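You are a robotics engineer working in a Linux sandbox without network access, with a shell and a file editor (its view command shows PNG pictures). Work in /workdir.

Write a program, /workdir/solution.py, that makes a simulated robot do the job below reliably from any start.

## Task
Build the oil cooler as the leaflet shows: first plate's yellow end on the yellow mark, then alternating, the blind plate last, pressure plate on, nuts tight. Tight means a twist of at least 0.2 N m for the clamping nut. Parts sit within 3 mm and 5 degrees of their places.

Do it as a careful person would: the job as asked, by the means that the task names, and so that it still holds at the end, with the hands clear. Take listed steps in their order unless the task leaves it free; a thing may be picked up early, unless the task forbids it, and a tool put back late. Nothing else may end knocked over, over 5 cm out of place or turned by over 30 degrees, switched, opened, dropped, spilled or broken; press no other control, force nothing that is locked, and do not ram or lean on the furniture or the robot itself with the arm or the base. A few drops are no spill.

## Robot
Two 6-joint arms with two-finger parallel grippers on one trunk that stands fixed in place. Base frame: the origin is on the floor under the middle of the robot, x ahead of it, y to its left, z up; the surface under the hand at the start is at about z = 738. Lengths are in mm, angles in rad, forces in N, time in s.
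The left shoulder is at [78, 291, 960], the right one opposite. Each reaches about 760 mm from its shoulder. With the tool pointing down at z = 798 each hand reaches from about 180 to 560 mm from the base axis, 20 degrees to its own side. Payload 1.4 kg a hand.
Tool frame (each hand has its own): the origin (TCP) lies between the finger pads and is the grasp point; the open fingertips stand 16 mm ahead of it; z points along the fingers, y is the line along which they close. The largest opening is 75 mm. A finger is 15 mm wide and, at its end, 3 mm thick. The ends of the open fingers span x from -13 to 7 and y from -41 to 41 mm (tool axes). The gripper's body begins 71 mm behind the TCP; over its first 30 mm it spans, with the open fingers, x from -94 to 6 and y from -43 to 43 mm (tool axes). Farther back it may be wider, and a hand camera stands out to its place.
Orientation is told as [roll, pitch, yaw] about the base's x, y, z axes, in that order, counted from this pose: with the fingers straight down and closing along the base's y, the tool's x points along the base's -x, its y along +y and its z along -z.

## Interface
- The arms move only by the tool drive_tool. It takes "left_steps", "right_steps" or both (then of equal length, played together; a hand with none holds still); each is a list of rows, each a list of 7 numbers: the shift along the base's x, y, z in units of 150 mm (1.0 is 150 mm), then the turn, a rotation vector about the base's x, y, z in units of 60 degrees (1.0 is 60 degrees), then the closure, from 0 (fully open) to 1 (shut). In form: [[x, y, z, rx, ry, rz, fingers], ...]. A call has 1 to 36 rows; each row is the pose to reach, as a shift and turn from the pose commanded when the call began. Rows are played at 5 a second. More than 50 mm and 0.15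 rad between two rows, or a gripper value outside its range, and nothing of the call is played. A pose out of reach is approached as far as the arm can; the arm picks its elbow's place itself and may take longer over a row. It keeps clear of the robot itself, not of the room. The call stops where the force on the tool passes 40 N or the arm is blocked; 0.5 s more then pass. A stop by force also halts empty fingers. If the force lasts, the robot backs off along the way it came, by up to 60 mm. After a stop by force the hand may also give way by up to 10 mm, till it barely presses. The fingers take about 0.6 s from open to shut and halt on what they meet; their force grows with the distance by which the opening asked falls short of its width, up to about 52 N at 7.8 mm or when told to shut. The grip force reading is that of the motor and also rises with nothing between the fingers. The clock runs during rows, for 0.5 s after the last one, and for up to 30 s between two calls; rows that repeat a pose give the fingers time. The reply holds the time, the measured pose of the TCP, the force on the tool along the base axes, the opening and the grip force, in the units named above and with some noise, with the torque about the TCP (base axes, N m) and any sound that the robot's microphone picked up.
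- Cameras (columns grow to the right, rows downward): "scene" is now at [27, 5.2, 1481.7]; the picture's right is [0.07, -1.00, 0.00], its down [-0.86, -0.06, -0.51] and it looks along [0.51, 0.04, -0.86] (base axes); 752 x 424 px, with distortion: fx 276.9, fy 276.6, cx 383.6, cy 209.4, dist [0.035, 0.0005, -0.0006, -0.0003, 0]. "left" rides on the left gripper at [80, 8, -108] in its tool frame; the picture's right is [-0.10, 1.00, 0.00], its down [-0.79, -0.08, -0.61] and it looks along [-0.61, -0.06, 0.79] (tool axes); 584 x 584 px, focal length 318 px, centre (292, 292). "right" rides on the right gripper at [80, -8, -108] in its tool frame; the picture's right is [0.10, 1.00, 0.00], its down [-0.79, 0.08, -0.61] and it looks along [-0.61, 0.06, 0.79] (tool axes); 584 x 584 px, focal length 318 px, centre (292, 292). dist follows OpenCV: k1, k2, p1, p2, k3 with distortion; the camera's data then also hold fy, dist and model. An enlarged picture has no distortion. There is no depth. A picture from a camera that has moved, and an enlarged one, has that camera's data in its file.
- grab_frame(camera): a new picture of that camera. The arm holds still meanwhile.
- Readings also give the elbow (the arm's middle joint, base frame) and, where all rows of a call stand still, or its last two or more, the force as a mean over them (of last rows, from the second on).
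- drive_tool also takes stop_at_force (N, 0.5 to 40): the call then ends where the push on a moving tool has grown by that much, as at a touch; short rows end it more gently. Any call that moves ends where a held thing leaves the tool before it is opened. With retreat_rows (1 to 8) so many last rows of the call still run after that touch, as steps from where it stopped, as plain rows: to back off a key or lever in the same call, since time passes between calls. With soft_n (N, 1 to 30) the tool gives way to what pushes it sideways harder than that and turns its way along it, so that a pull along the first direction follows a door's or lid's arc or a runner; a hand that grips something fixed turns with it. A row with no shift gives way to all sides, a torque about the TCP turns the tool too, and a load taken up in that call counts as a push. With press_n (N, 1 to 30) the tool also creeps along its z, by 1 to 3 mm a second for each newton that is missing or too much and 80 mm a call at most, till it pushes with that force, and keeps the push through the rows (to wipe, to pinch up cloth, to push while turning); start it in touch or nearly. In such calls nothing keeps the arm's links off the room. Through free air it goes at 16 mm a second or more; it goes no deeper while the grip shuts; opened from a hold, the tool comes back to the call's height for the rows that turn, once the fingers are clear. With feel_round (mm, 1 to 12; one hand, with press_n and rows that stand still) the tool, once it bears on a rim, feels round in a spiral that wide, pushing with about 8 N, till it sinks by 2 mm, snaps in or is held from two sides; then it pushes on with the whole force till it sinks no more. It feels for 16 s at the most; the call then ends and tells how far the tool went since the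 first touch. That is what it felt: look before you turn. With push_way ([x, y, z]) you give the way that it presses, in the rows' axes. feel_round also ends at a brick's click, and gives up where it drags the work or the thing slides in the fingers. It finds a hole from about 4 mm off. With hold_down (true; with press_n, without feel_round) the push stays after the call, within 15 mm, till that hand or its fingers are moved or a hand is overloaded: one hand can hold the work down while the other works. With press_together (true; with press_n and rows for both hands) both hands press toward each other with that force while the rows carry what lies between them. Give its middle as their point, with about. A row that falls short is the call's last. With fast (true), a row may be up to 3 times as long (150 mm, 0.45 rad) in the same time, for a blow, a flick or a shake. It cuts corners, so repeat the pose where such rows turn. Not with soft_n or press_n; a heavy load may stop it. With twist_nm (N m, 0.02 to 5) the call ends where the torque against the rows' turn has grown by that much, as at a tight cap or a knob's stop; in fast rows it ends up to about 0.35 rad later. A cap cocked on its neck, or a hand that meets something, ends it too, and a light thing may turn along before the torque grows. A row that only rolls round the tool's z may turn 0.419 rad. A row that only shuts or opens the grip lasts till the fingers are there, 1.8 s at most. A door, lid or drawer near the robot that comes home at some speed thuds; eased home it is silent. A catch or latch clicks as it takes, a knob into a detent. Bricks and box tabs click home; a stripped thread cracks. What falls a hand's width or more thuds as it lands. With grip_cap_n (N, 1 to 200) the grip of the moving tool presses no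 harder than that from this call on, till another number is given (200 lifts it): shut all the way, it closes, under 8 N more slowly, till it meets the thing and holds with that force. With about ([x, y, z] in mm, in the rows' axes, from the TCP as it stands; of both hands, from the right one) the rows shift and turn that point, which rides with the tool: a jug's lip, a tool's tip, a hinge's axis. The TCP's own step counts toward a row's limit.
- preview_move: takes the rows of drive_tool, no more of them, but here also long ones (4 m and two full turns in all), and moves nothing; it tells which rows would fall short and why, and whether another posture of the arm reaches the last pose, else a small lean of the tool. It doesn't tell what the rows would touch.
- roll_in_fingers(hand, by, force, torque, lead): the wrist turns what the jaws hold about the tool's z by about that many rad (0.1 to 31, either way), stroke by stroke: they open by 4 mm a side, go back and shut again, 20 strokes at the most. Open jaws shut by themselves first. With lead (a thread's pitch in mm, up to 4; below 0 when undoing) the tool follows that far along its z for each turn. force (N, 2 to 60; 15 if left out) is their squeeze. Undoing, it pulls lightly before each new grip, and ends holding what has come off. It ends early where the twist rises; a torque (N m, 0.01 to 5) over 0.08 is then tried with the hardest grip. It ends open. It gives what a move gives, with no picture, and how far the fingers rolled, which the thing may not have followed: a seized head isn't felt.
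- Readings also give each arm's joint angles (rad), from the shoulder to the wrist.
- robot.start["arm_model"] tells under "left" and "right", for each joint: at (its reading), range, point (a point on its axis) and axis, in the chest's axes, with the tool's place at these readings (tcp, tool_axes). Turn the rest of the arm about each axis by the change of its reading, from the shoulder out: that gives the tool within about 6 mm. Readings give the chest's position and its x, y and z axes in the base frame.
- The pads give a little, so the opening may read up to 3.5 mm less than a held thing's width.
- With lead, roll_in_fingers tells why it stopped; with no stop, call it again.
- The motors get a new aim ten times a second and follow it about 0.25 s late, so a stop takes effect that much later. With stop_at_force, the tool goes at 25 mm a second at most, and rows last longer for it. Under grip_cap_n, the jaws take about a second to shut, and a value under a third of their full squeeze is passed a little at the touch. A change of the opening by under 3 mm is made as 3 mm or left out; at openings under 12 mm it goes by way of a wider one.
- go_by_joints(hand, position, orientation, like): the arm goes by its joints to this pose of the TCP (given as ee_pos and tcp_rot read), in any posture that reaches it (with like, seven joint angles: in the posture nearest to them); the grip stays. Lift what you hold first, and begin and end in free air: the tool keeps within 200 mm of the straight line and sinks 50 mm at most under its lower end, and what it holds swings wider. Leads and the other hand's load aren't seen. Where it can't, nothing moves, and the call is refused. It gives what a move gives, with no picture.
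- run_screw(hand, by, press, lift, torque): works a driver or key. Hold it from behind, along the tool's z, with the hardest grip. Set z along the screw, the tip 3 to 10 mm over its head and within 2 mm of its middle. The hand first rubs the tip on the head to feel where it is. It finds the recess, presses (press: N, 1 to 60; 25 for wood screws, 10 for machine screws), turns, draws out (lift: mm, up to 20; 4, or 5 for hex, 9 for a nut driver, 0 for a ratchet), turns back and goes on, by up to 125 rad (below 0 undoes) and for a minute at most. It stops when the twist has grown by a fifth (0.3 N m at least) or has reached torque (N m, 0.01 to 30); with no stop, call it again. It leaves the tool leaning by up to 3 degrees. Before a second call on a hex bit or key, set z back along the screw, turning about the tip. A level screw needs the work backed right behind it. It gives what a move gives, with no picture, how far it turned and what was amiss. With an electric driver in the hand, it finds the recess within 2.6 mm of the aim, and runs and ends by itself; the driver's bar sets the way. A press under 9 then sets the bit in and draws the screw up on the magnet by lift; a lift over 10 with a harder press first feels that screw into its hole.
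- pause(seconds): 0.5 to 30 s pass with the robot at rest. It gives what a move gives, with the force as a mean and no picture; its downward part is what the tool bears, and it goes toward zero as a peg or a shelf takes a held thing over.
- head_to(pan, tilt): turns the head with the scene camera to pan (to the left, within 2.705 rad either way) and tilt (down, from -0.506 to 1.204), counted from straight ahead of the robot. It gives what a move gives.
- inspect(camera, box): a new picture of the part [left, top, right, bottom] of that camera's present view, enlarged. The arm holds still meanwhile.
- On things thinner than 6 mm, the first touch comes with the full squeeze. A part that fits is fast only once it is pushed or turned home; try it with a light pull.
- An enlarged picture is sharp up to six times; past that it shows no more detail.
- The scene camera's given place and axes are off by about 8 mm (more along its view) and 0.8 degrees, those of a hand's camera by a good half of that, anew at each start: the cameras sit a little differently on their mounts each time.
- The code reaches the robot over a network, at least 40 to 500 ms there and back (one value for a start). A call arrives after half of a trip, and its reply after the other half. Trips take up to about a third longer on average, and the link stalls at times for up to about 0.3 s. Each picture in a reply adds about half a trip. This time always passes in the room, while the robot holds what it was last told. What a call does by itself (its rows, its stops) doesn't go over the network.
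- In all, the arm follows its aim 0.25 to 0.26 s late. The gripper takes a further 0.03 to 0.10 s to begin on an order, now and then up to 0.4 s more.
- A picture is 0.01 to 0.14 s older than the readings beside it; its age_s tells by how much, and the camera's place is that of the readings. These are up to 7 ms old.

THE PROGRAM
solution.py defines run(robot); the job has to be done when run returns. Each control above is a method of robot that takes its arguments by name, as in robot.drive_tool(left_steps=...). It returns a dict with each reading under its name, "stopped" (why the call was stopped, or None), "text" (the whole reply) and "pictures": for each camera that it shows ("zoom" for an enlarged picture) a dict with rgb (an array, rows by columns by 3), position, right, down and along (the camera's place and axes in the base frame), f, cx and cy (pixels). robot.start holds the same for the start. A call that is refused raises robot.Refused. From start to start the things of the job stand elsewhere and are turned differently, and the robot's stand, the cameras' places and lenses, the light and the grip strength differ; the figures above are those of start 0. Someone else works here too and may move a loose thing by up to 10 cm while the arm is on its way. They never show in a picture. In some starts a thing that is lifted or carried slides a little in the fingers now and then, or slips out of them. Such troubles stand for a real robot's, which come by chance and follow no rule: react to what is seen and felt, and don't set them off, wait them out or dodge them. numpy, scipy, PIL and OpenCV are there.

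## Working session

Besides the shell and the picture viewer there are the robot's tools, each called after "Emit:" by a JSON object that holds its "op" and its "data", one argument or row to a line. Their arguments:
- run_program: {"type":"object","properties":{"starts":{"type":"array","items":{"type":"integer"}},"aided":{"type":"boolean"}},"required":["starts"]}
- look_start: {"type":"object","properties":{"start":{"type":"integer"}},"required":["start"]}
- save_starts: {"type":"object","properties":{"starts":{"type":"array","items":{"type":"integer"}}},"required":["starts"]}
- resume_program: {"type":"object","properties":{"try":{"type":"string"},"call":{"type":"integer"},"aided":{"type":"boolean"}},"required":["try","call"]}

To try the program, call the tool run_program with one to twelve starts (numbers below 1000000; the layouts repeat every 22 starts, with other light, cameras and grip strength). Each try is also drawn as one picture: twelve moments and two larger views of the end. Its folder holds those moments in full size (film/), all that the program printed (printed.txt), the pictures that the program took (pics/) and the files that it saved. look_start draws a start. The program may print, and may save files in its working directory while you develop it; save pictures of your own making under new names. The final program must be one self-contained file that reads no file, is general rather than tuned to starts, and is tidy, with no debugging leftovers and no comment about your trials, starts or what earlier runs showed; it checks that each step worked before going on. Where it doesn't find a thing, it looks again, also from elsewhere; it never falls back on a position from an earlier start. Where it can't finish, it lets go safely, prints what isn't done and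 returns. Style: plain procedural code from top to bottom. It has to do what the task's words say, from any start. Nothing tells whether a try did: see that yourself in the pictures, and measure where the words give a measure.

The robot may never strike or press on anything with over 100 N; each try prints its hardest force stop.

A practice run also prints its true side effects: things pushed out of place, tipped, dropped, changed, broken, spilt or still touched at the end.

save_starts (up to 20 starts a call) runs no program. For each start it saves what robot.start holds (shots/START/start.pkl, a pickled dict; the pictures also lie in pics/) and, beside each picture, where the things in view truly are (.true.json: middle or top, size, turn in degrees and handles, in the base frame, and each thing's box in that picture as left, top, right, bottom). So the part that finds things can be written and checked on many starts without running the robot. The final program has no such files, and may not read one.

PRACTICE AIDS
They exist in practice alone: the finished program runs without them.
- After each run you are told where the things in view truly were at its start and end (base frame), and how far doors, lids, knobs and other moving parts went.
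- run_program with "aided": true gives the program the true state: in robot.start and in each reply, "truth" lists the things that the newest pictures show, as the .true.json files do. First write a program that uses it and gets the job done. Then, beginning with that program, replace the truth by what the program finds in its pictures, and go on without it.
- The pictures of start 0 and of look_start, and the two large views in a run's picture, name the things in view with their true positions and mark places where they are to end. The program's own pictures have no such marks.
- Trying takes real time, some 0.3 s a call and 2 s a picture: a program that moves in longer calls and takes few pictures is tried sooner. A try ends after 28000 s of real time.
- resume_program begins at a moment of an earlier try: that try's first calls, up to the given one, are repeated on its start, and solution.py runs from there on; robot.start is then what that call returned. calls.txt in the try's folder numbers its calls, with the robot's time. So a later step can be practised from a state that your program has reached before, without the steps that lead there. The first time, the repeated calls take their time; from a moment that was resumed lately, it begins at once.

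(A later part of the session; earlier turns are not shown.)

```bash
cd /workdir && cat src/e_planning.py src/f_handling.py
```

```text
# ---------------------------------------------------------------- choosing grips

OUT_OF_REACH = 1000.0       # the least that a pose costs which the arm cannot take


def block(T, low, high):
    """An obstacle: a box between two corners in the frame T."""
    return inv(T @ pose(np.add(low, high) / 2)), np.subtract(high, low) / 2


def obstacles(without=None):
    """The cooler as far as it is built, and the loose parts."""
    base = world["base"]
    blocks = [block(base, (-115, -55, -BASE_HEIGHT), (115, 55, -44)), block(base, (-110, -50, -44), (110, 50, 0))]
    blocks += [block(base, (x - 4, y - 4, 0), (x + 4, y + 4, PIN_HEIGHT)) for x, y in PINS]
    blocks += [block(base, (x - 4, y - 4, 0), (x + 4, y + 4, STUD_HEIGHT)) for x, y in STUDS]
    placed = [(kind, part["pose"]) for kind, parts in world["parts"].items() for part in parts if part is not without]
    if world["top"]:
        placed.append((world["top"][0], base @ world["top"][1]))
    return blocks + [block(T, *corners) for kind, T in placed for corners in BODIES[kind]]


@functools.cache
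def hand_points(hand, opening):
    """Points on the fingers, the gripper's body, the wrist and the camera, in the tool's frame."""
    points = []
    for up in np.arange(0, 80, 5.0):
        back = np.interp(up, [0, 6, 26, 41, 51, 66], [-4, -11, -28, -43, -54, -94])
        thick = np.interp(up, [0, 26, 63], [2, 7, 25])
        points += [(x, s * (opening / 2 + y), TIP - up) for x in np.linspace(back, 6, 2 + int((6 - back) / 8))
                   for y in np.linspace(0, thick, 2 + int(thick / 10)) for s in (1, -1)]
    points += itertools.product(np.linspace(-94, 6, 11), np.linspace(-50, 50, 11), (-65, -90))
    points += [(-44 + 38 * np.cos(a), 38 * np.sin(a), z) for a in np.arange(0, 6.2, 0.39) for z in range(-260, -90, 20)]
    points += itertools.product(range(9, 100, 10), 8 * SIDE[hand] + np.array([-13, 0, 13]), (-103, -129))
    return np.array(points, float)


def clearance(points, blocks):
    beyond = [np.abs(apply(T, points)) - half for T, half in blocks]
    return min((norm(np.maximum(d, 0), axis=1) + np.minimum(d.max(1), 0)).min() for d in beyond)


def make_grip(spot, yaw, tilt, lean, width, slack, cost, final):
    """A way to hold a part: the tool's pose in the part's frame, with the higher fingertip at the spot's depth.

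    A final grip leaves free what has to go onto the cooler; the others only serve to bring a part nearer."""
    upright = rz(yaw * DEG) @ rx(lean * DEG)
    R, opening = upright @ facing(0, tilt * DEG), width + slack
    tips = np.array(spot, float) - upright[:, 2] * opening / 2 * abs(np.tan(lean * DEG))
    return dict(hold=pose(tips - R @ [1, 0, TIP], R), up=upright[:, 2], width=width * np.cos(lean * DEG),
                opening=opening, cost=cost, final=final)


GRIPS = {
    "plate": [make_grip((0, 0, -5), yaw, tilt, lean, 58, 12, abs(tilt + 20) / 10 + abs(lean), tilt < -8)
              for yaw in (0, 180) for tilt in (-31, -26, -20, -14, 0, 15) for lean in (0, 5, -5)]
    + [make_grip((x, y, -4), yaw, tilt, lean, 23.6, 7, 10 + abs(tilt + 10) / 10 + abs(lean) / 2, False)
       for x in (90, -90) for y in (17.2, -17.2) for yaw in (0, 180) for tilt in range(-40, 21, 10)
       for lean in range(-21, 22, 3)],
    "cover": [make_grip((0, 0, 9), yaw, tilt, 0, 14, 24, abs(tilt + 20) / 10, True)
              for yaw in (0, 180) for tilt in range(-45, 1, 5)]
    + [make_grip((0, 0, 9), yaw, tilt, 0, 40, 18, 10 + abs(tilt + 10) / 10, True)
       for yaw in (90, 270) for tilt in range(-40, 1, 10)],
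    "nut": [make_grip((0, 0, -9), yaw, tilt, 0, 26, 14, abs(tilt + 15) / 5, True)
            for yaw in range(0, 360, 15) for tilt in (0, -8, -15, -22, -28, -34, -40)]}


def strain(hand, T):
    """What working at a pose costs: the arm is the less exact, the more it is stretched."""
    spare = spare_reach(hand, T)
    return OUT_OF_REACH - 10 * spare if spare < 0 else 8 * np.exp(-spare / 10)


def is_clear(hand, grip, T, blocks, margin=4.0):
    """Whether the hand can come down on a part at T without touching anything else."""
    points = apply(T @ grip["hold"], hand_points(hand, grip["opening"]))
    corner, heights = world["clutter"]
    floor = world["table"] + sample(heights, (points[None, :, :2] - corner)[..., ::-1] / 2)[0]
    return (np.all(points[:, 2] > floor + margin - 6)
            and all(clearance(points + height * T[:3, :3] @ grip["up"], blocks) > margin for height in (0, 25)))


def over_seat(base, seat, height, roll=0.0):
    """A part's pose at a height over the base and above its seat, rolled about the base's long axis."""
    return base @ pose([*seat[:2, 3], height], rx(roll) @ seat[:3, :3])


def seating(hand, kind, hold, seats, height=None):
    """The cheapest way to bring a held part onto one of its seats: cost, seat, and the roll that the reach asks for."""
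    above, rolls = {"plate": (PIN_HEIGHT + 10, range(-8, 9)), "cover": (PIN_HEIGHT + 16, range(-2, 3)),
                    "nut": (STUD_HEIGHT + NUT_HEIGHT + 8, (0,))}[kind]
    ways = [(strain(hand, over_seat(world["base"], seat, height or above, roll * DEG) @ hold) + 0.6 * abs(roll),
             seat, roll * DEG) for seat in seats for roll in rolls]
    return min(ways, key=lambda way: way[0])


def plan(kind, parts, seats):
    """The next move toward getting one of the parts onto a seat: part, hand, grip, and a place to put it down first
    if no hand can do it in one go."""
    finals = [(grip["cost"] + seating(hand, kind, grip["hold"], seats)[0], hand, grip)
              for hand in SIDE for grip in GRIPS[kind] if grip["final"]]

    def direct(T, blocks):
        ways = [(cost + strain(hand, T @ grip["hold"]), hand, grip) for cost, hand, grip in finals if cost < OUT_OF_REACH]
        return next((way for way in sorted(ways, key=lambda way: way[0])
                     if way[0] < OUT_OF_REACH and is_clear(*way[1:], T, blocks)), None)

    def distance(part):
        return norm((world["base"] @ seats[0] - part["pose"])[:3, 3]) / 30

    ways = [(way[0] + distance(part), part, *way[1:], None) for part in parts
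            if (way := direct(part["pose"], obstacles(part)))]
    if ways:
        return min(ways, key=lambda way: way[0])[1:]
    for part in parts:
        blocks = obstacles(part)
        rests = [(way[0], T) for T in free_rests(kind, blocks) if (way := direct(T, blocks))]
        for hand, grip in itertools.product(SIDE, GRIPS[kind]):
            first = grip["cost"] + strain(hand, part["pose"] @ grip["hold"])
            ways += [(first + strain(hand, T @ grip["hold"]) + then + norm(gap(part["pose"], T)[3:])
                      + norm(gap(part["pose"], T)[:3]) / 50, part, hand, grip, T) for then, T in rests if first < OUT_OF_REACH]
    for cost, part, hand, grip, T in sorted(ways, key=lambda way: way[0]):
        if cost < OUT_OF_REACH and all(is_clear(hand, grip, at, obstacles(part)) for at in (part["pose"], T)):
            return part, hand, grip, T
    raise Trouble(f"no {kind} was found that a hand can get at")


def free_rests(kind, blocks):
    """Poses where a part can be put down for a while: places that other parts have left."""
    (left, near, _), (right, far, _) = BODIES[kind][0]
    outline = list(itertools.product(np.linspace(left, right, 20), np.linspace(near, far, 5), (0,)))
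    return [T @ pose(R=rz(turn)) for T in world["rests"][kind] if clearance(apply(T, outline), blocks) > 8
            for turn in np.arange(0, 360, 45 if kind == "nut" else 180) * DEG]


# ---------------------------------------------------------------- handling the parts

def look_at_lying(hand, kind, T, radius):
    """The lying part near T as this hand's camera sees it."""
    pic = hand_picture(hand)
    found = find_lying(pic, kind, T, (radius, radius), np.arange(-9, 10, 3) * DEG, 2)
    note("lying", kind, [(gap(T, f[0]) * [1, 1, 1, 57, 57, 57], f[1]) for f in found])  #dbg
    if not found:
        raise Trouble(f"the {kind} is not where it was")
    return min(found, key=lambda part: norm(part[0][:3, 3] - T[:3, 3]))[0]


def look_at_nut(hand, T):
    """The pose of a nut near T, from its bore in an enlarged picture, and the quality of the fit."""
    camera = dict(arms[hand]["view"], pose=tool_pose(hand) @ arms[hand]["mount"])
    pic = hand_picture(hand, zoom_box(camera, T[:3, 3], 56))
    return best_fit(pic, SHAPES["bore"], search_nuts(pic, T, (14, 14), 2) + [T], (5, 5, 5, 0.1, 0.1, 0.001))


def look_at_held(hand, kind, pic=None):
    """Measures how the part sits in the fingers; tells by how many mm its rim has moved there."""
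    arm, tool = arms[hand], tool_pose(hand)
    if arm["opening"] < arm["grip"]["width"] - 5:
        raise Trouble(f"the {kind} has left the fingers")
    if kind == "nut":
        T, quality = look_at_nut(hand, tool @ inv(arm["hold"]))
    else:
        pivot = pose([1, 0, TIP - 4])
        guesses = [tool @ pivot @ pose(shift, ry(turn * DEG)) @ inv(pivot) @ inv(arm["hold"])
                   for shift in ((0, 0, 0), (0, 0, 4), (7, 0, 0), (-7, 0, 0)) for turn in (0, 5, -5, 12, -12)]
        T, quality = best_fit(pic or hand_picture(hand), SHAPES[kind], guesses, (5, 5, 5, 0.1, 0.1, 0.1))
    hold = inv(T) @ tool_pose(hand)
    change = gap(inv(arm["hold"]), inv(hold))
    note("held", kind, change * [1, 1, 1, 57, 57, 57], quality, arm["opening"])  #dbg
    trace("held", kind=kind, T=T, cam=tool_pose(hand) @ arm["mount"], tool=tool, q=quality)  #dbg
    if quality < 0.6:
        raise Unseen(f"the {kind} is not seen in the fingers")
    arm["hold"] = hold
    return norm(change[:3]) + (13 if kind == "nut" else 90) * norm(change[3:])


def look_at_base(hand, pic, model, held=None):
    """The base's pose as this hand finds it from where it is now."""
    if held:
        corners = list(itertools.product(*zip(*BODIES[held][0])))
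        pic = mask_out(pic, tool_pose(hand) @ inv(arms[hand]["hold"]), corners)
    guesses = [raised(world["base"], height) for height in (0, 4, -4, 8, -8)]
    base, quality = best_fit(pic, model, guesses, (6, 6, 4, 0.01, 0.01, 0.02), (10, 6, 4, 3, 2, 2))
    note("base", gap(world["base"], base) * [1, 1, 1, 57, 57, 57], quality)  #dbg
    trace("base", T=base, cam=pic["pose"], model=model, q=quality)  #dbg
    if quality < 0.55 or norm(gap(world["base"], base)[:3]) > 15:
        raise Trouble("the base is not seen from the hand")
    return base


def pick(hand, kind, part, grip):
    arm, T = arms[hand], part["pose"]
    park(OTHER[hand])
    arm["closure"] = 1 - grip["opening"] / 75

    def above(height):
        return T @ pose(height * grip["up"]) @ grip["hold"]

    travel(hand, within_reach(hand, stepped_back(above(45), 25 * grip["final"]), T[:3, 3]), carry_height(kind))
    T = look_at_lying(hand, kind, T, 25)
    if spare_reach(hand, above(0)) < -4 or not is_clear(hand, grip, T, obstacles(part), -2):
        raise Trouble(f"the {kind} does not lie where this hand can take it")
    settle(hand, above(22), (2, 3, 1))
    T = look_at_lying(hand, kind, T, 8)
    for _ in range(4):
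        settle(hand, above(11), (1.2, 2.5, 0.7))
        follow(hand, [above(7), above(3), above(0)])
        for _ in range(2):
            if miss(hand, above(0))[1] > 1.5:
                follow(hand, [above(0)])
        note("down", miss(hand, above(0)), spare_reach(hand, above(0)))  #dbg
        if np.all(miss(hand, above(0))[:2] < 3):
            break
        move(hand, above(16))
    else:
        raise Trouble(f"the fingers did not get down beside the {kind}")
    set_fingers(hand, 0)
    note("shut", arm["opening"], grip["width"])  #dbg
    if not -4 < arm["opening"] - grip["width"] < 2.5:
        raise Trouble(f"the fingers did not close on the {kind}")
    arm.update(grip=grip, hold=inv(T) @ tool_pose(hand), load=WEIGHTS[kind], taken=(kind, T))
    move(hand, within_reach(hand, raised(tool_pose(hand), 20)), 7)
    look_at_held(hand, kind)


def stepped_back(tool, distance):
    """The tool's pose shifted level, toward its camera's side."""
    return pose(distance * unit(tool[:3, 0] * [1, 1, 0])) @ tool


def carry_height(kind):
    return world["base"][2, 3] + PIN_HEIGHT + (55 if kind == "cover" else 45)


def let_go(hand):
    arm = arms[hand]
    set_fingers(hand, arm["grip"]["opening"])
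    arm.update(grip=None, load=0.0)


def rise(hand, height=None):
    """Lifts the hand straight up to a height, or clear of the cooler's pins."""
    now = tool_pose(hand)
    lift = (height or carry_height("nut") - 12) - now[2, 3]
    if lift > 8:
        follow(hand, [within_reach(hand, T, T[:3, 3]) for T in between(now, raised(now, lift), 12)])


def put_down(hand, kind, T):
    arm = arms[hand]
    goal = within_reach(hand, raised(T, 30) @ arm["hold"])
    travel(hand, goal, carry_height(kind) if miss(hand, goal)[0] > 15 else 0)
    with contextlib.suppress(Unseen):
        look_at_held(hand, kind)
    settle(hand, raised(T, 12) @ arm["hold"], (2, 3, 1))
    follow(hand, [raised(T, height) @ arm["hold"] for height in (6, 2, -1, -3)])
    let_go(hand)
    rise(hand, T[2, 3] + 45)


def stack_part(hand, kind, seats):
    """Lowers the held plate or cover along the pins onto the stack; tells onto which seat."""
    arm, thickness = arms[hand], COVER_THICKNESS if kind == "cover" else PLATE_STEP / 2
    _, seat, roll = seating(hand, kind, arm["hold"], seats)
    base, clear, stack = world["base"], PIN_HEIGHT + thickness, seat[2, 3] - thickness

    def tool_at(height):
        return over_seat(base, seat, height, roll) @ arm["hold"]

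    for _ in range(4):
        aside = pose([-115 if kind == "cover" else -78, 0, 0]) @ stepped_back(tool_at(clear + 22), 60)
        travel(hand, within_reach(hand, aside), carry_height(kind))
        pic = hand_picture(hand)
        look_at_held(hand, kind, pic)
        base = look_at_base(hand, pic, base_shape(world["top"]), kind)
        move(hand, within_reach(hand, tool_at(clear + 14)))
        look_at_held(hand, kind)
        settle(hand, tool_at(clear + 5), (0.9, 2.5, 0.5))
        note("hover", miss(hand, tool_at(clear + 5)), spare_reach(hand, tool_at(clear + 5)), roll / DEG)  #dbg
        follow(hand, [tool_at(height) for height in clear - np.arange(0, 17, 4)])
        moved = look_at_held(hand, kind)
        note("on pins", moved, gap(over_seat(base, seat, clear - 16, roll), tool_pose(hand) @ inv(arm["hold"])) * [1, 1, 1, 57, 57, 57])  #dbg
        if moved < 5 and miss(hand, tool_at(clear - 16))[1] < 7:
            break
        move(hand, within_reach(hand, tool_at(clear + 14)))
    else:
        raise Trouble(f"the {kind} does not go onto the pins")
    on_pins, roll = tool_at(clear - 16), seating(hand, kind, arm["hold"], [seat], seat[2, 3] + 8)[2]
    tips = apply(inv(base) @ tool_at(0), hand_points(hand, arm["grip"]["opening"]))[:, 2].min()
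    lowest = max(stack + thickness - 3, stack + 1 - tips)
    follow(hand, between(on_pins, tool_at(lowest), 7))
    note("low", lowest - stack - thickness, miss(hand, tool_at(lowest)))  #dbg
    let_go(hand)
    rise(hand)
    return seat


def is_seated(hand, kind, seat):
    """Whether the hand's camera finds the plate or cover in its seat; if so, it is the cooler's new top."""
    move(hand, within_reach(hand, raised(stepped_back(tool_pose(hand), 70), 20)))
    pic = hand_picture(hand)
    base = look_at_base(hand, pic, base_shape((kind, seat), False))
    T, quality = best_fit(pic, SHAPES[kind], [base @ seat], (5, 5, 5, 0.05, 0.05, 0.05), (8, 5, 3, 2, 2))
    off = gap(base @ seat, T)
    note("SEATED?", off * [1, 1, 1, 57, 57, 57], quality, truth("plate", base[:3, 3] + [0, 0, 70]))  #dbg
    trace("seated", kind=kind, T=T, cam=pic["pose"], q=quality)  #dbg
    seated = quality > 0.6 and norm(off[:2]) < 3 and abs(off[2]) < 2.5 and norm(off[3:]) < 3 * DEG
    if seated:
        world["top"] = kind, nudge(seat, off * [1, 1, 0, 0, 0, 1]) if kind == "plate" else seat
    return seated
```

```bash
cd /workdir && cat src/g_nuts.py src/h_job.py src/z_debug.py; cat dev/sum.sh dev/n.sh; cat dev/w.py; ls dev | tr '\n' ' '
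```

```text
# ---------------------------------------------------------------- the nuts

PITCH = 1.25
NUT_OPENING = 40.0
SWEEP_STEP = 8 * DEG
TWIST = 0.35                # N m; tight is 0.2


def set_nut_on(hand, seats):
    """Lowers the held nut until the stud's tip has gone into it."""
    arm, on_tip = arms[hand], STUD_HEIGHT + NUT_HEIGHT
    _, seat, _ = seating(hand, "nut", arm["hold"], seats)
    base, model = world["base"], base_shape(world["top"])

    def tool_at(height):
        return over_seat(base, seat, height) @ arm["hold"]

    travel(hand, within_reach(hand, tool_at(on_tip + 12)), carry_height("nut"))
    for _ in range(8):
        look_at_held(hand, "nut")
        base = look_at_base(hand, hand_picture(hand), model, "nut")
        nut = inv(base) @ tool_pose(hand) @ inv(arm["hold"])
        note("nut at", nut[:3, 3] - [*seat[:2, 3], on_tip], truth("nut", tool_pose(hand)[:3, 3]))  #dbg
        if nut[2, 3] < on_tip - 3 and norm((nut - seat)[:2, 3]) < 4:
            let_go(hand)
            return
        if nut[2, 3] < on_tip + 6:
            move(hand, raised(tool_pose(hand), on_tip + 8 - nut[2, 3]))
        settle(hand, tool_at(on_tip + 4), (0.8, 2, 0.7))
        follow(hand, [tool_at(on_tip - depth) for depth in (0, 3, 6, 9)])
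    raise Trouble("the nut does not go onto its stud")


def around_nut(stud, yaw, tilt):
    R = facing(yaw, tilt)
    return pose(apply(world["base"], [*stud, COVER_TOP + 9]) - R @ [1, 0, TIP], R)


def widest_sweep(stud):
    """The hand that can turn the nut on a stud the farthest in one stroke, and its poses along that stroke."""
    best = None, []
    for tilt, hand in itertools.product(np.arange(-14, -39, -4) * DEG, SIDE):
        poses = [around_nut(stud, yaw, tilt) for yaw in np.arange(np.pi, -np.pi, -SWEEP_STEP)]
        for reached, stretch in itertools.groupby(poses, lambda T: spare_reach(hand, T) > 15):
            sweep = list(stretch)
            if reached and len(sweep) > len(best[1]) + 1:
                best = hand, sweep
    if len(best[1]) < 4:
        raise Trouble("no hand can turn the nut")
    return best


def reach_around(hand, sweep):
    """Brings the open fingers around a nut on its stud, to the beginning of their stroke."""
    if norm(gap(sweep[0], tool_pose(hand))[:3]) > 25:
        rise(OTHER[hand])
        park(OTHER[hand])
        rise(hand)
        arms[hand]["closure"] = 1 - NUT_OPENING / 75
        middle = sweep[len(sweep) // 3]
        travel(hand, within_reach(hand, raised(middle, 28)), carry_height("nut"))
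        settle(hand, raised(middle, 24), (2, 3, 1))
        move(hand, middle, 10)
    nearest = int(np.argmin([norm(gap(T, tool_pose(hand))[3:]) for T in sweep]))
    follow(hand, between(tool_pose(hand), sweep[nearest]) + sweep[:nearest][::-1])
    settle(hand, sweep[0], (2, 2.5, 1), 3)


def turn_nut(hand, sweep, opening, twist):
    """One clockwise stroke. Tells by how much it turned the nut, and whether it ended because of the twist."""
    reach_around(hand, sweep)
    set_fingers(hand, opening)
    if not 22.5 < arms[hand]["opening"] < 28.5:
        raise Trouble("the fingers did not close on the nut")
    start, twisted = heading(tool_pose(hand)), False
    try:
        follow(hand, sweep, twist_nm=twist)
    except Trouble as stop:
        twisted = "torque" in str(stop)
        if not twisted:
            raise
    turned = (start - heading(tool_pose(hand)) + 1) % (2 * np.pi) - 1
    note("stroke", turned / DEG, twisted, arms[hand]["torque"], DBG["last"][hand + "_grasp_force"])  #dbg
    set_fingers(hand, NUT_OPENING)
    return turned, twisted


def gap_under_nut(hand, stud):
    """How far the nut on a stud stands over the cover."""
    base = look_at_base(hand, hand_picture(hand), base_shape(world["top"]))
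    seat = base @ pose([*stud, COVER_TOP + NUT_HEIGHT])
    T, quality = look_at_nut(hand, raised(seat, 3))
    off = gap(seat, T)
    note("GAP", off * [1, 1, 1, 57, 57, 57], quality, truth("nut", seat[:3, 3]))  #dbg
    if quality < 0.6 or norm(off[:2]) > 5:
        raise Trouble("the nut is not seen on its stud")
    sight = apply(inv(seat) @ tool_pose(hand) @ arms[hand]["mount"], [0, 0, 0]) - off[:3]
    return off[2] - sight[2] * (off[:2] @ sight[:2]) / (sight[:2] @ sight[:2])


def run_nut_down(stud):
    """Turns a nut down until it is about to touch the cover."""
    hand, sweep = widest_sweep(stud)
    for _ in range(5):
        reach_around(hand, sweep[len(sweep) // 2:])
        to_go = (gap_under_nut(hand, stud) - 0.5) / PITCH * 2 * np.pi
        if to_go < np.pi:
            return
        while to_go > 3 * SWEEP_STEP:
            turned, twisted = turn_nut(hand, sweep[:int(to_go / SWEEP_STEP) + 1], 20, 0.12)
            to_go = 0 if twisted else to_go - turned
    raise Trouble("the nut does not run down its stud")


def tighten_nut(stud):
    """Turns a nut until it resists with the twist that makes it tight; tells how far it still went."""
    (hand, sweep), total = widest_sweep(stud), 0.0
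    sweep = sweep[max(0, len(sweep) // 2 - 6):][:13]
    for stroke_number in range(14):
        turned, twisted = turn_nut(hand, sweep, 0, TWIST if stroke_number < 8 else 0.75 * TWIST)
        total += turned
        if twisted and turned < 10 * DEG and gap_under_nut(hand, stud) < 2.5:
            return total
    raise Trouble("the nut does not get tight")


def tighten_nuts():
    """Goes round the nuts crosswise until none of them gives any more."""
    for _ in range(4):
        if max(tighten_nut(stud) for stud in STUDS) < 15 * DEG:
            return
    raise Trouble("the nuts do not stay tight")


# ---------------------------------------------------------------- the job

def clear_hands():
    """Puts back what a hand still holds, and takes both hands away."""
    keep_readings(world["robot"].pause(seconds=0.5))
    for hand, arm in arms.items():
        if arm["grip"] and arm["opening"] > arm["grip"]["width"] - 5:
            with contextlib.suppress(Trouble):
                put_down(hand, *arm["taken"])
        arm.update(grip=None, load=0.0)
        if not is_parked(hand):
            set_fingers(hand, min(75, arm["opening"] + 10))
            rise(hand)
            park(hand)


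def fit_part(kind, blind, seats):
    """Brings a part onto one of its seats. After any trouble it looks over the table anew and tries again."""
    for _ in range(10):
        try:
            parts = [part for part in world["parts"][kind] if part["blind"] == blind]
            part, hand, grip, rest = plan(kind, parts, seats)
            note("PLAN", kind, seats[0][:3, 3], part["pose"], hand, grip["hold"], rest if rest is not None else "")  #dbg
            pick(hand, kind, part, grip)
            if rest is not None:
                put_down(hand, kind, rest)
                part["pose"] = rest
                continue
            world["parts"][kind] = [other for other in world["parts"][kind] if other is not part]
            if kind == "nut":
                set_nut_on(hand, seats)
                return
            if is_seated(hand, kind, stack_part(hand, kind, seats)):
                return
            raise Trouble(f"the {kind} is not in its seat")
        except Trouble as trouble:
            print(f"Looking again: {trouble}.")
            note("TROUBLE", trouble, truth(""))  #dbg
            clear_hands()
            survey()
    raise Trouble(f"the {kind} could not be put in place")


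def fit_nut(stud):
    fit_part("nut", False, [pose([*stud, COVER_TOP + NUT_HEIGHT], rz(turn * DEG)) for turn in range(0, 360, 15)])
    run_nut_down(stud)


def get_ready():
    for hand in SIDE:
        park(hand)
    find_base()
    calibrate()
    map_clutter(survey())
    plates, covers = [[part["pose"] for part in world["parts"][kind]] for kind in ("plate", "cover")]
    world["rests"] = {"plate": plates, "cover": covers, "nut": [
        T @ pose([x, 0, NUT_HEIGHT - COVER_THICKNESS]) for T in covers for x in (-60, 0, 60)]}


def run(robot):
    begin(robot)
    steps = [("finding the parts", get_ready, ())]
    for k in range(9):
        seat = pose([0, 0, (k + 0.5) * PLATE_STEP], rz(k * np.pi))
        steps.append((f"channel plate {k + 1}" if k < 8 else "the blind plate", fit_part, ("plate", k == 8, [seat])))
    seats = [pose([0, 0, COVER_TOP], rz(turn)) for turn in (0, np.pi)]
    steps.append(("the pressure plate", fit_part, ("cover", False, seats)))
    steps += [(f"nut {k + 1}", fit_nut, (stud,)) for k, stud in enumerate(STUDS)]
    steps.append(("tightening the nuts", tighten_nuts, ()))
    steps = steps[resumed(robot):]  #dbg
    try:
        while steps:
            _, step, arguments = steps[0]
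            step(*arguments)
            del steps[0]
            checkpoint(16 - len(steps))  #dbg
    except (Trouble, robot.Refused) as trouble:
        print(f"Stopped: {trouble}. Not done: {', '.join(step[0] for step in steps)}.")
    try:
        clear_hands()
    except (Trouble, robot.Refused) as trouble:
        print(f"The hands could not be taken away: {trouble}.")
    fetch_picture("scene"); note("FINAL", truth("plate"), truth("nut"))  #dbg

# ---- development only
import pickle, time, traceback
np.set_printoptions(suppress=True, linewidth=250, precision=2)
DBG = dict(calls=[], pics=[], trace=[], n=0, t0=time.time(), truth=None, last=None)
def fmt(a):
    if isinstance(a, (float, np.floating)): return "%.2f" % a
    if isinstance(a, np.ndarray) and a.shape == (4, 4): return str(np.r_[a[:3, 3], Rotation.from_matrix(a[:3, :3]).as_euler("xyz") / DEG])
    if isinstance(a, (list, tuple)): return "(" + ", ".join(fmt(b) for b in a) + ")"
    return str(a)
def note(*a):
    with open("notes.txt", "a") as f: print("[c%d p%d %ds]" % (DBG["n"], len(DBG["pics"]) - 1, time.time() - DBG["t0"]), *[fmt(b) for b in a], file=f)
def trace(tag, **k): DBG["trace"].append(dict(tag=tag, call=DBG["n"], pic=len(DBG["pics"]) - 1, **k))
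def checkpoint(name, **k):
    pickle.dump(({a: b for a, b in world.items() if a != "robot"}, arms, k), open("state_%s.pkl" % name, "wb")); note("CHECKPOINT", name)
def restore(robot, path):
    w, a, k = pickle.load(open(path, "rb")); world.update(w, robot=robot); arms.update(a); return k
RESUME = None
def resumed(robot):
    if RESUME is None: return 0
    restore(robot, "/workdir/runs/%s/state_%d.pkl" % RESUME[:2]); DBG["n"] = RESUME[2]; return RESUME[1]
def truth(name, near=None):
    t = [x for x in DBG["truth"] or [] if name in x["name"]]
    if near is not None and t: t = [min(t, key=lambda x: norm(np.array(x["centre"]) - near))]
    return [(x["centre"], x["yaw"], x["tilt"]) for x in t]
class Spy:
    def __init__(self, robot): self.r = robot; self.start = robot.start; self.Refused = robot.Refused
    def __getattr__(self, name):
        def call(**k):
            r = getattr(self.r, name)(**k); DBG["n"] += 1
            if r.get("truth"): DBG["truth"] = r["truth"]
            if "time_s" in r: DBG["last"] = r
            DBG["calls"].append((name, k, {a: b for a, b in r.items() if a != "pictures"}))
            if "sound" in r["text"] or "heard" in r["text"]: note("SOUND", [l for l in r["text"].split("\n") if "sound" in l or "heard" in l])
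            for p in r.get("pictures", {}).values():
                DBG["pics"].append(dict(p, rgb=cv2.imencode(".jpg", p["rgb"][..., ::-1], [1, 96, cv2.IMWRITE_JPEG_SAMPLING_FACTOR, cv2.IMWRITE_JPEG_SAMPLING_FACTOR_444])[1], cam=k.get("camera"), call=DBG["n"], truth=r.get("truth"), opening={h: a.get("opening") for h, a in arms.items()}))
            return r
        return call
_run = run
def run(robot):
    try: _run(Spy(robot))
    except Exception: note(traceback.format_exc()); print(traceback.format_exc()[-700:])
    note("END", DBG["last"] and DBG["last"]["time_s"])
    pickle.dump(dict(DBG, arms=arms, world={a: b for a, b in world.items() if a != "robot"}), open("dbg.pkl", "wb"))
#!/bin/bash
for d in /workdir/runs/$1*; do echo "== $d"; cat $d/printed.txt | cut -c1-200 | tail -${2:-6}; grep -E 'SOUND|MARGINAL|END|Error|force passed' $d/notes.txt | cut -c1-200; done
#!/bin/bash
# n.sh RUN from to : notes between call numbers
grep -E '^\[c' /workdir/runs/$1/notes.txt | awk -v a=$2 -v b=$3 '{n=substr($1,3)+0; if(n>=a&&n<=b)print}' | sed -E 's/  +/ /g' | cut -c1-${4:-200}
# loads the solution's modules into one namespace for offline tests
import glob,pickle,time,sys
for f in sorted(glob.glob('/workdir/src/[a-y]_*.py')): exec(compile(open(f).read(),f,'exec'))
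from u import load,sheet
np.set_printoptions(suppress=True,linewidth=200,precision=2)
def note(*a,**k): pass
def draw(pic,model,T,im=None,k=1):
    im=cv2.resize(pic['rgb'],None,fx=k,fy=k,interpolation=cv2.INTER_CUBIC) if im is None else im
    C=inv(pic['pose'])@T
    m=match(pic,model,C,2)
    if m:
      for u,f,w in zip(pixels(pic,apply(C,m[0])),m[2],m[3]):
        cv2.circle(im,tuple(int(x) for x in np.round(((u+.5)*k-.5)*4)),4,(0,255,0) if w>.5 and norm(u-f)<1 else (255,0,0),-1,cv2.LINE_AA,2)
    return im
def dbg(run):
    D=pickle.load(open(glob.glob('/workdir/runs/%s*/dbg.pkl'%run)[0] if 'start' not in run else '/workdir/runs/%s/dbg.pkl'%run,'rb'));return D
def rgb(D,i): return np.ascontiguousarray(cv2.imdecode(D['pics'][i]['rgb'],1)[...,::-1])
def trace(*a,**k): pass
def hpic(D,i):
    p=dict(D['pics'][i],rgb=rgb(D,i));h=p['cam']
    if h=='scene': return prepare(p,D['world']['scene']['pose'])
    arms.update(D['arms']);a=arms[h];a['play']=0;a['read']=camera_pose(p)@inv(a['given mount']);tool=tool_pose(h);a['opening']=p['opening'][h]
    return mask_gripper(prepare(p,tool@a['mount']),tool,p['opening'][h])
NOTES.md a.png all.png b.png c.png cl.py e1.py e2.py e3.py e4.py e5.py e6.py e7.py e8.py e9.py ed.py exp1.py exp2.py exp3.py exp4.py exp5.py geo.pkl geo.py h.py k.py kin.py n.sh rep.py show.py sum.sh t1.pkl t1.py t10.py t11.py t12.py t13.py t14.py t15.py t16.py t17.py t18.py t19.py t2.pkl t2.py t20.py t21.py t22.py t3.py t4.py t5.pkl t5.py t6.py t7.pkl t7.py t8.py t9.pkl t9.py tr.py u.py v.py w.py 
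```

```bash
cd /workdir; ls runs | tail -5; grep -E 'TROUBLE|CHECKPOINT|END' runs/021_start1/notes.txt | cut -c1-110; grep -E 'TROUBLE|CHECKPOINT|END' runs/021_start2/notes.txt | cut -c1-110; cat dev/show.py dev/rep.py dev/ed.py dev/cl.py dev/tr.py
```

```text
019_start0
020_start1
020_start2
021_start1
021_start2
[c36 p19 40s] CHECKPOINT 1
[c57 p26 70s] CHECKPOINT 2
[c78 p33 102s] CHECKPOINT 3
[c102 p40 132s] CHECKPOINT 4
[c126 p47 165s] CHECKPOINT 5
[c151 p54 197s] CHECKPOINT 6
[c176 p61 234s] CHECKPOINT 7
[c190 p63 245s] TROUBLE the fingers did not close on the plate (((534.00, 19.00, 802.00), 88.00, 0), ((535.00,
[c230 p68 282s] TROUBLE the fingers did not get down beside the plate (((534.00, 19.00, 802.00), 88.00, 0), ((
[c267 p73 317s] TROUBLE the fingers did not get down beside the plate (((534.00, 19.00, 802.00), 88.00, 0), ((
[c284 p78 338s] TROUBLE the fingers did not close on the plate (((534.00, 19.00, 802.00), 88.00, 0), ((535.00,
[c331 p92 400s] CHECKPOINT 8
[c384 p103 462s] CHECKPOINT 9
[c435 p114 520s] CHECKPOINT 10
[c457 p121 546s] CHECKPOINT 11
[c560 p138 758s] CHECKPOINT 12
[c596 p147 784s] END 909.30
[c36 p19 46s] CHECKPOINT 1
[c59 p26 80s] CHECKPOINT 2
[c83 p33 118s] CHECKPOINT 3
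[c105 p40 148s] CHECKPOINT 4
[c149 p51 216s] CHECKPOINT 5
[c171 p58 248s] CHECKPOINT 6
[c210 p69 311s] CHECKPOINT 7
[c248 p80 363s] CHECKPOINT 8
[c272 p85 400s] TROUBLE the plate is not where it was (((533.00, 106.00, 806.00), -85.00, 0), ((531.00, 106.00
[c306 p95 450s] CHECKPOINT 9
[c348 p106 510s] CHECKPOINT 10
[c376 p113 544s] CHECKPOINT 11
[c380 p115 549s] TROUBLE the nut is not where it was (((533.00, 106.00, 806.00), -85.00, 0), ((531.00, 106.00,
[c459 p136 690s] END 772.00
from w import *
ims=[];lab=[]
for a in sys.argv[1:-2]:
    run,I=a.split('=');D=dbg(run)
    for i in ([int(a) for a in I.split(',')] if ':' not in I else range(*[int(a) for a in I.split(':')])): ims.append(rgb(D,i));lab.append('%s %d'%(run[9:],i))
sheet(ims,int(sys.argv[-2]),'a.png',float(sys.argv[-1]),lab)
def rep(f,*pairs):
    f='/workdir/src/'+f if not f.startswith('/') else f
    s=open(f).read()
    for a,b in zip(pairs[::2],pairs[1::2]):
        assert s.count(a)==1,(s.count(a),a)
        s=s.replace(a,b)
    open(f,'w').write(s)
def repdef(f,name,new):
    import re
    f='/workdir/src/'+f
    s=open(f).read()
    m=re.search(r'^def '+name+r'\(.*?(?=^\S|\Z)(?<=\n\n)',s,re.S|re.M);assert m,name
    old=m.group(0);tail=old[len(old.rstrip('\n')):]
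    open(f,'w').write(s[:m.start()]+(new.strip('\n')+tail if new else '')+s[m.end():])
from rep import *
repdef('b_vision.py','is_blind','''
def is_blind(pic, T):
    """Whether the plate at T lacks the ports that a channel plate has inside its gasket."""
    port, slack = shape([circle(0, 0, 0, 7.2, ANY, 24)]), (0.7, 0.7, 0.1, 0.001, 0.001, 0.001)
    return all(fit(pic, port, T @ pose([x, 14.5, 0]), slack, (3, 2, 2))[1] < 0.6 for x in (67, -67))
''')
repdef('f_handling.py','pick','''
def pick(hand, kind, part, grip):
    arm, T = arms[hand], part["pose"]
    park(OTHER[hand])
    arm["closure"] = 1 - grip["opening"] / 75

    def above(height):
        return T @ pose(height * grip["up"]) @ grip["hold"]

    travel(hand, within_reach(hand, stepped_back(above(45), 25 * grip["final"]), T[:3, 3]), carry_height(kind))
    T = look_at_lying(hand, kind, T, 25)
    if spare_reach(hand, above(0)) < -4 or not is_clear(hand, grip, T, obstacles(part), -2):
        raise Trouble(f"the {kind} does not lie where this hand can take it")
    settle(hand, above(22), (2, 3, 1))
    T = look_at_lying(hand, kind, T, 8)
    for _ in range(4):
        settle(hand, above(11), (1.2, 2.5, 0.7))
        follow(hand, [above(7), above(3), above(0)])
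        for _ in range(2):
            if miss(hand, above(0))[1] > 1.5:
                follow(hand, [above(0)])
        note("down", miss(hand, above(0)), spare_reach(hand, above(0)))  #dbg
        if np.all(miss(hand, above(0))[:2] < 3):
            break
        move(hand, above(16))
    else:
        raise Trouble(f"the fingers did not get down beside the {kind}")
    set_fingers(hand, 0)
    note("shut", arm["opening"], grip["width"])  #dbg
    if not -4 < arm["opening"] - grip["width"] < 2.5:
        raise Trouble(f"the fingers did not close on the {kind}")
    arm.update(grip=grip, hold=inv(T) @ tool_pose(hand), load=WEIGHTS[kind], taken=(kind, T))
    move(hand, within_reach(hand, raised(tool_pose(hand), 20)), 7)
    look_at_held(hand, kind)
''')
repdef('h_job.py','clear_hands','''
def clear_hands():
    """Puts back what a hand still holds, and takes both hands away."""
    keep_readings(world["robot"].pause(seconds=0.5))
    for hand, arm in arms.items():
        if arm["grip"] and arm["opening"] > arm["grip"]["width"] - 5:
            with contextlib.suppress(Trouble):
                put_down(hand, *arm["taken"])
        arm.update(grip=None, load=0.0)
        if not is_parked(hand):
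            set_fingers(hand, min(75, arm["opening"] + 10))
            rise(hand)
            park(hand)
''')
rep('a_geometry.py','import functools','import contextlib\nimport functools')
repdef('c_motion.py','park','''
def parking_pose(hand):
    return pose([190, 530 * SIDE[hand], 1005], DOWN)


def is_parked(hand):
    return norm((tool_pose(hand) - parking_pose(hand))[:3, 3]) < 50


def park(hand):
    if not is_parked(hand):
        travel(hand, parking_pose(hand), 980)
''')
repdef('f_handling.py','put_down','''
def put_down(hand, kind, T):
    arm = arms[hand]
    goal = within_reach(hand, raised(T, 30) @ arm["hold"])
    travel(hand, goal, carry_height(kind) if miss(hand, goal)[0] > 15 else 0)
    with contextlib.suppress(Unseen):
        look_at_held(hand, kind)
    settle(hand, raised(T, 12) @ arm["hold"], (2, 3, 1))
    follow(hand, [raised(T, height) @ arm["hold"] for height in (6, 2, -1, -3)])
    let_go(hand)
    rise(hand, T[2, 3] + 45)
''')
rep('f_handling.py','raise Trouble(f"the {kind} is not seen in the fingers")','raise Unseen(f"the {kind} is not seen in the fingers")')
rep('c_motion.py','''def play_left''','''class Unseen(Trouble):
    """A camera did not find what it was to look at."""


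def play_left''')
from w import *
D=dbg(sys.argv[1]);h=sys.argv[2]
for a in sys.argv[3:]:
  a,b=map(int,a.split(':'))
  for i in range(a,b+1):
    n,k,r=D['calls'][i-1];print(i,n,len(k.get(h+'_steps',[])),r.get('time_s'),r.get(h+'_ee_pos'),r.get(h+'_gripper_width'),r.get(h+'_grasp_force'),r.get(h+'_ft_force'),[l for l in r['text'].split('\n') if not l.startswith(('left','right','chest','head','time'))])
from w import *
D=dbg(sys.argv[1]);a,b=int(sys.argv[2]),int(sys.argv[3])
for t in D['trace']:
    if t['tag']=='follow' and a<=t['call']<=b:
        h=t['hand'];G=forward(h,t['q']);E=forward(h,t['end']);r=D['calls'][t['call']-1][2]
        print(t['call'],h[0],t['n'],(G[:3,3]-D['world']['base'][:3,3]).round(),'err',(E-G)[:3,3].round(1),'dq',((t['q']-t['end'])*1000).round(),'bias',(t['bias']*1000).round(),'w',t['way'].astype(int),r[h+'_ft_force'],r[h+'_torque'])
```

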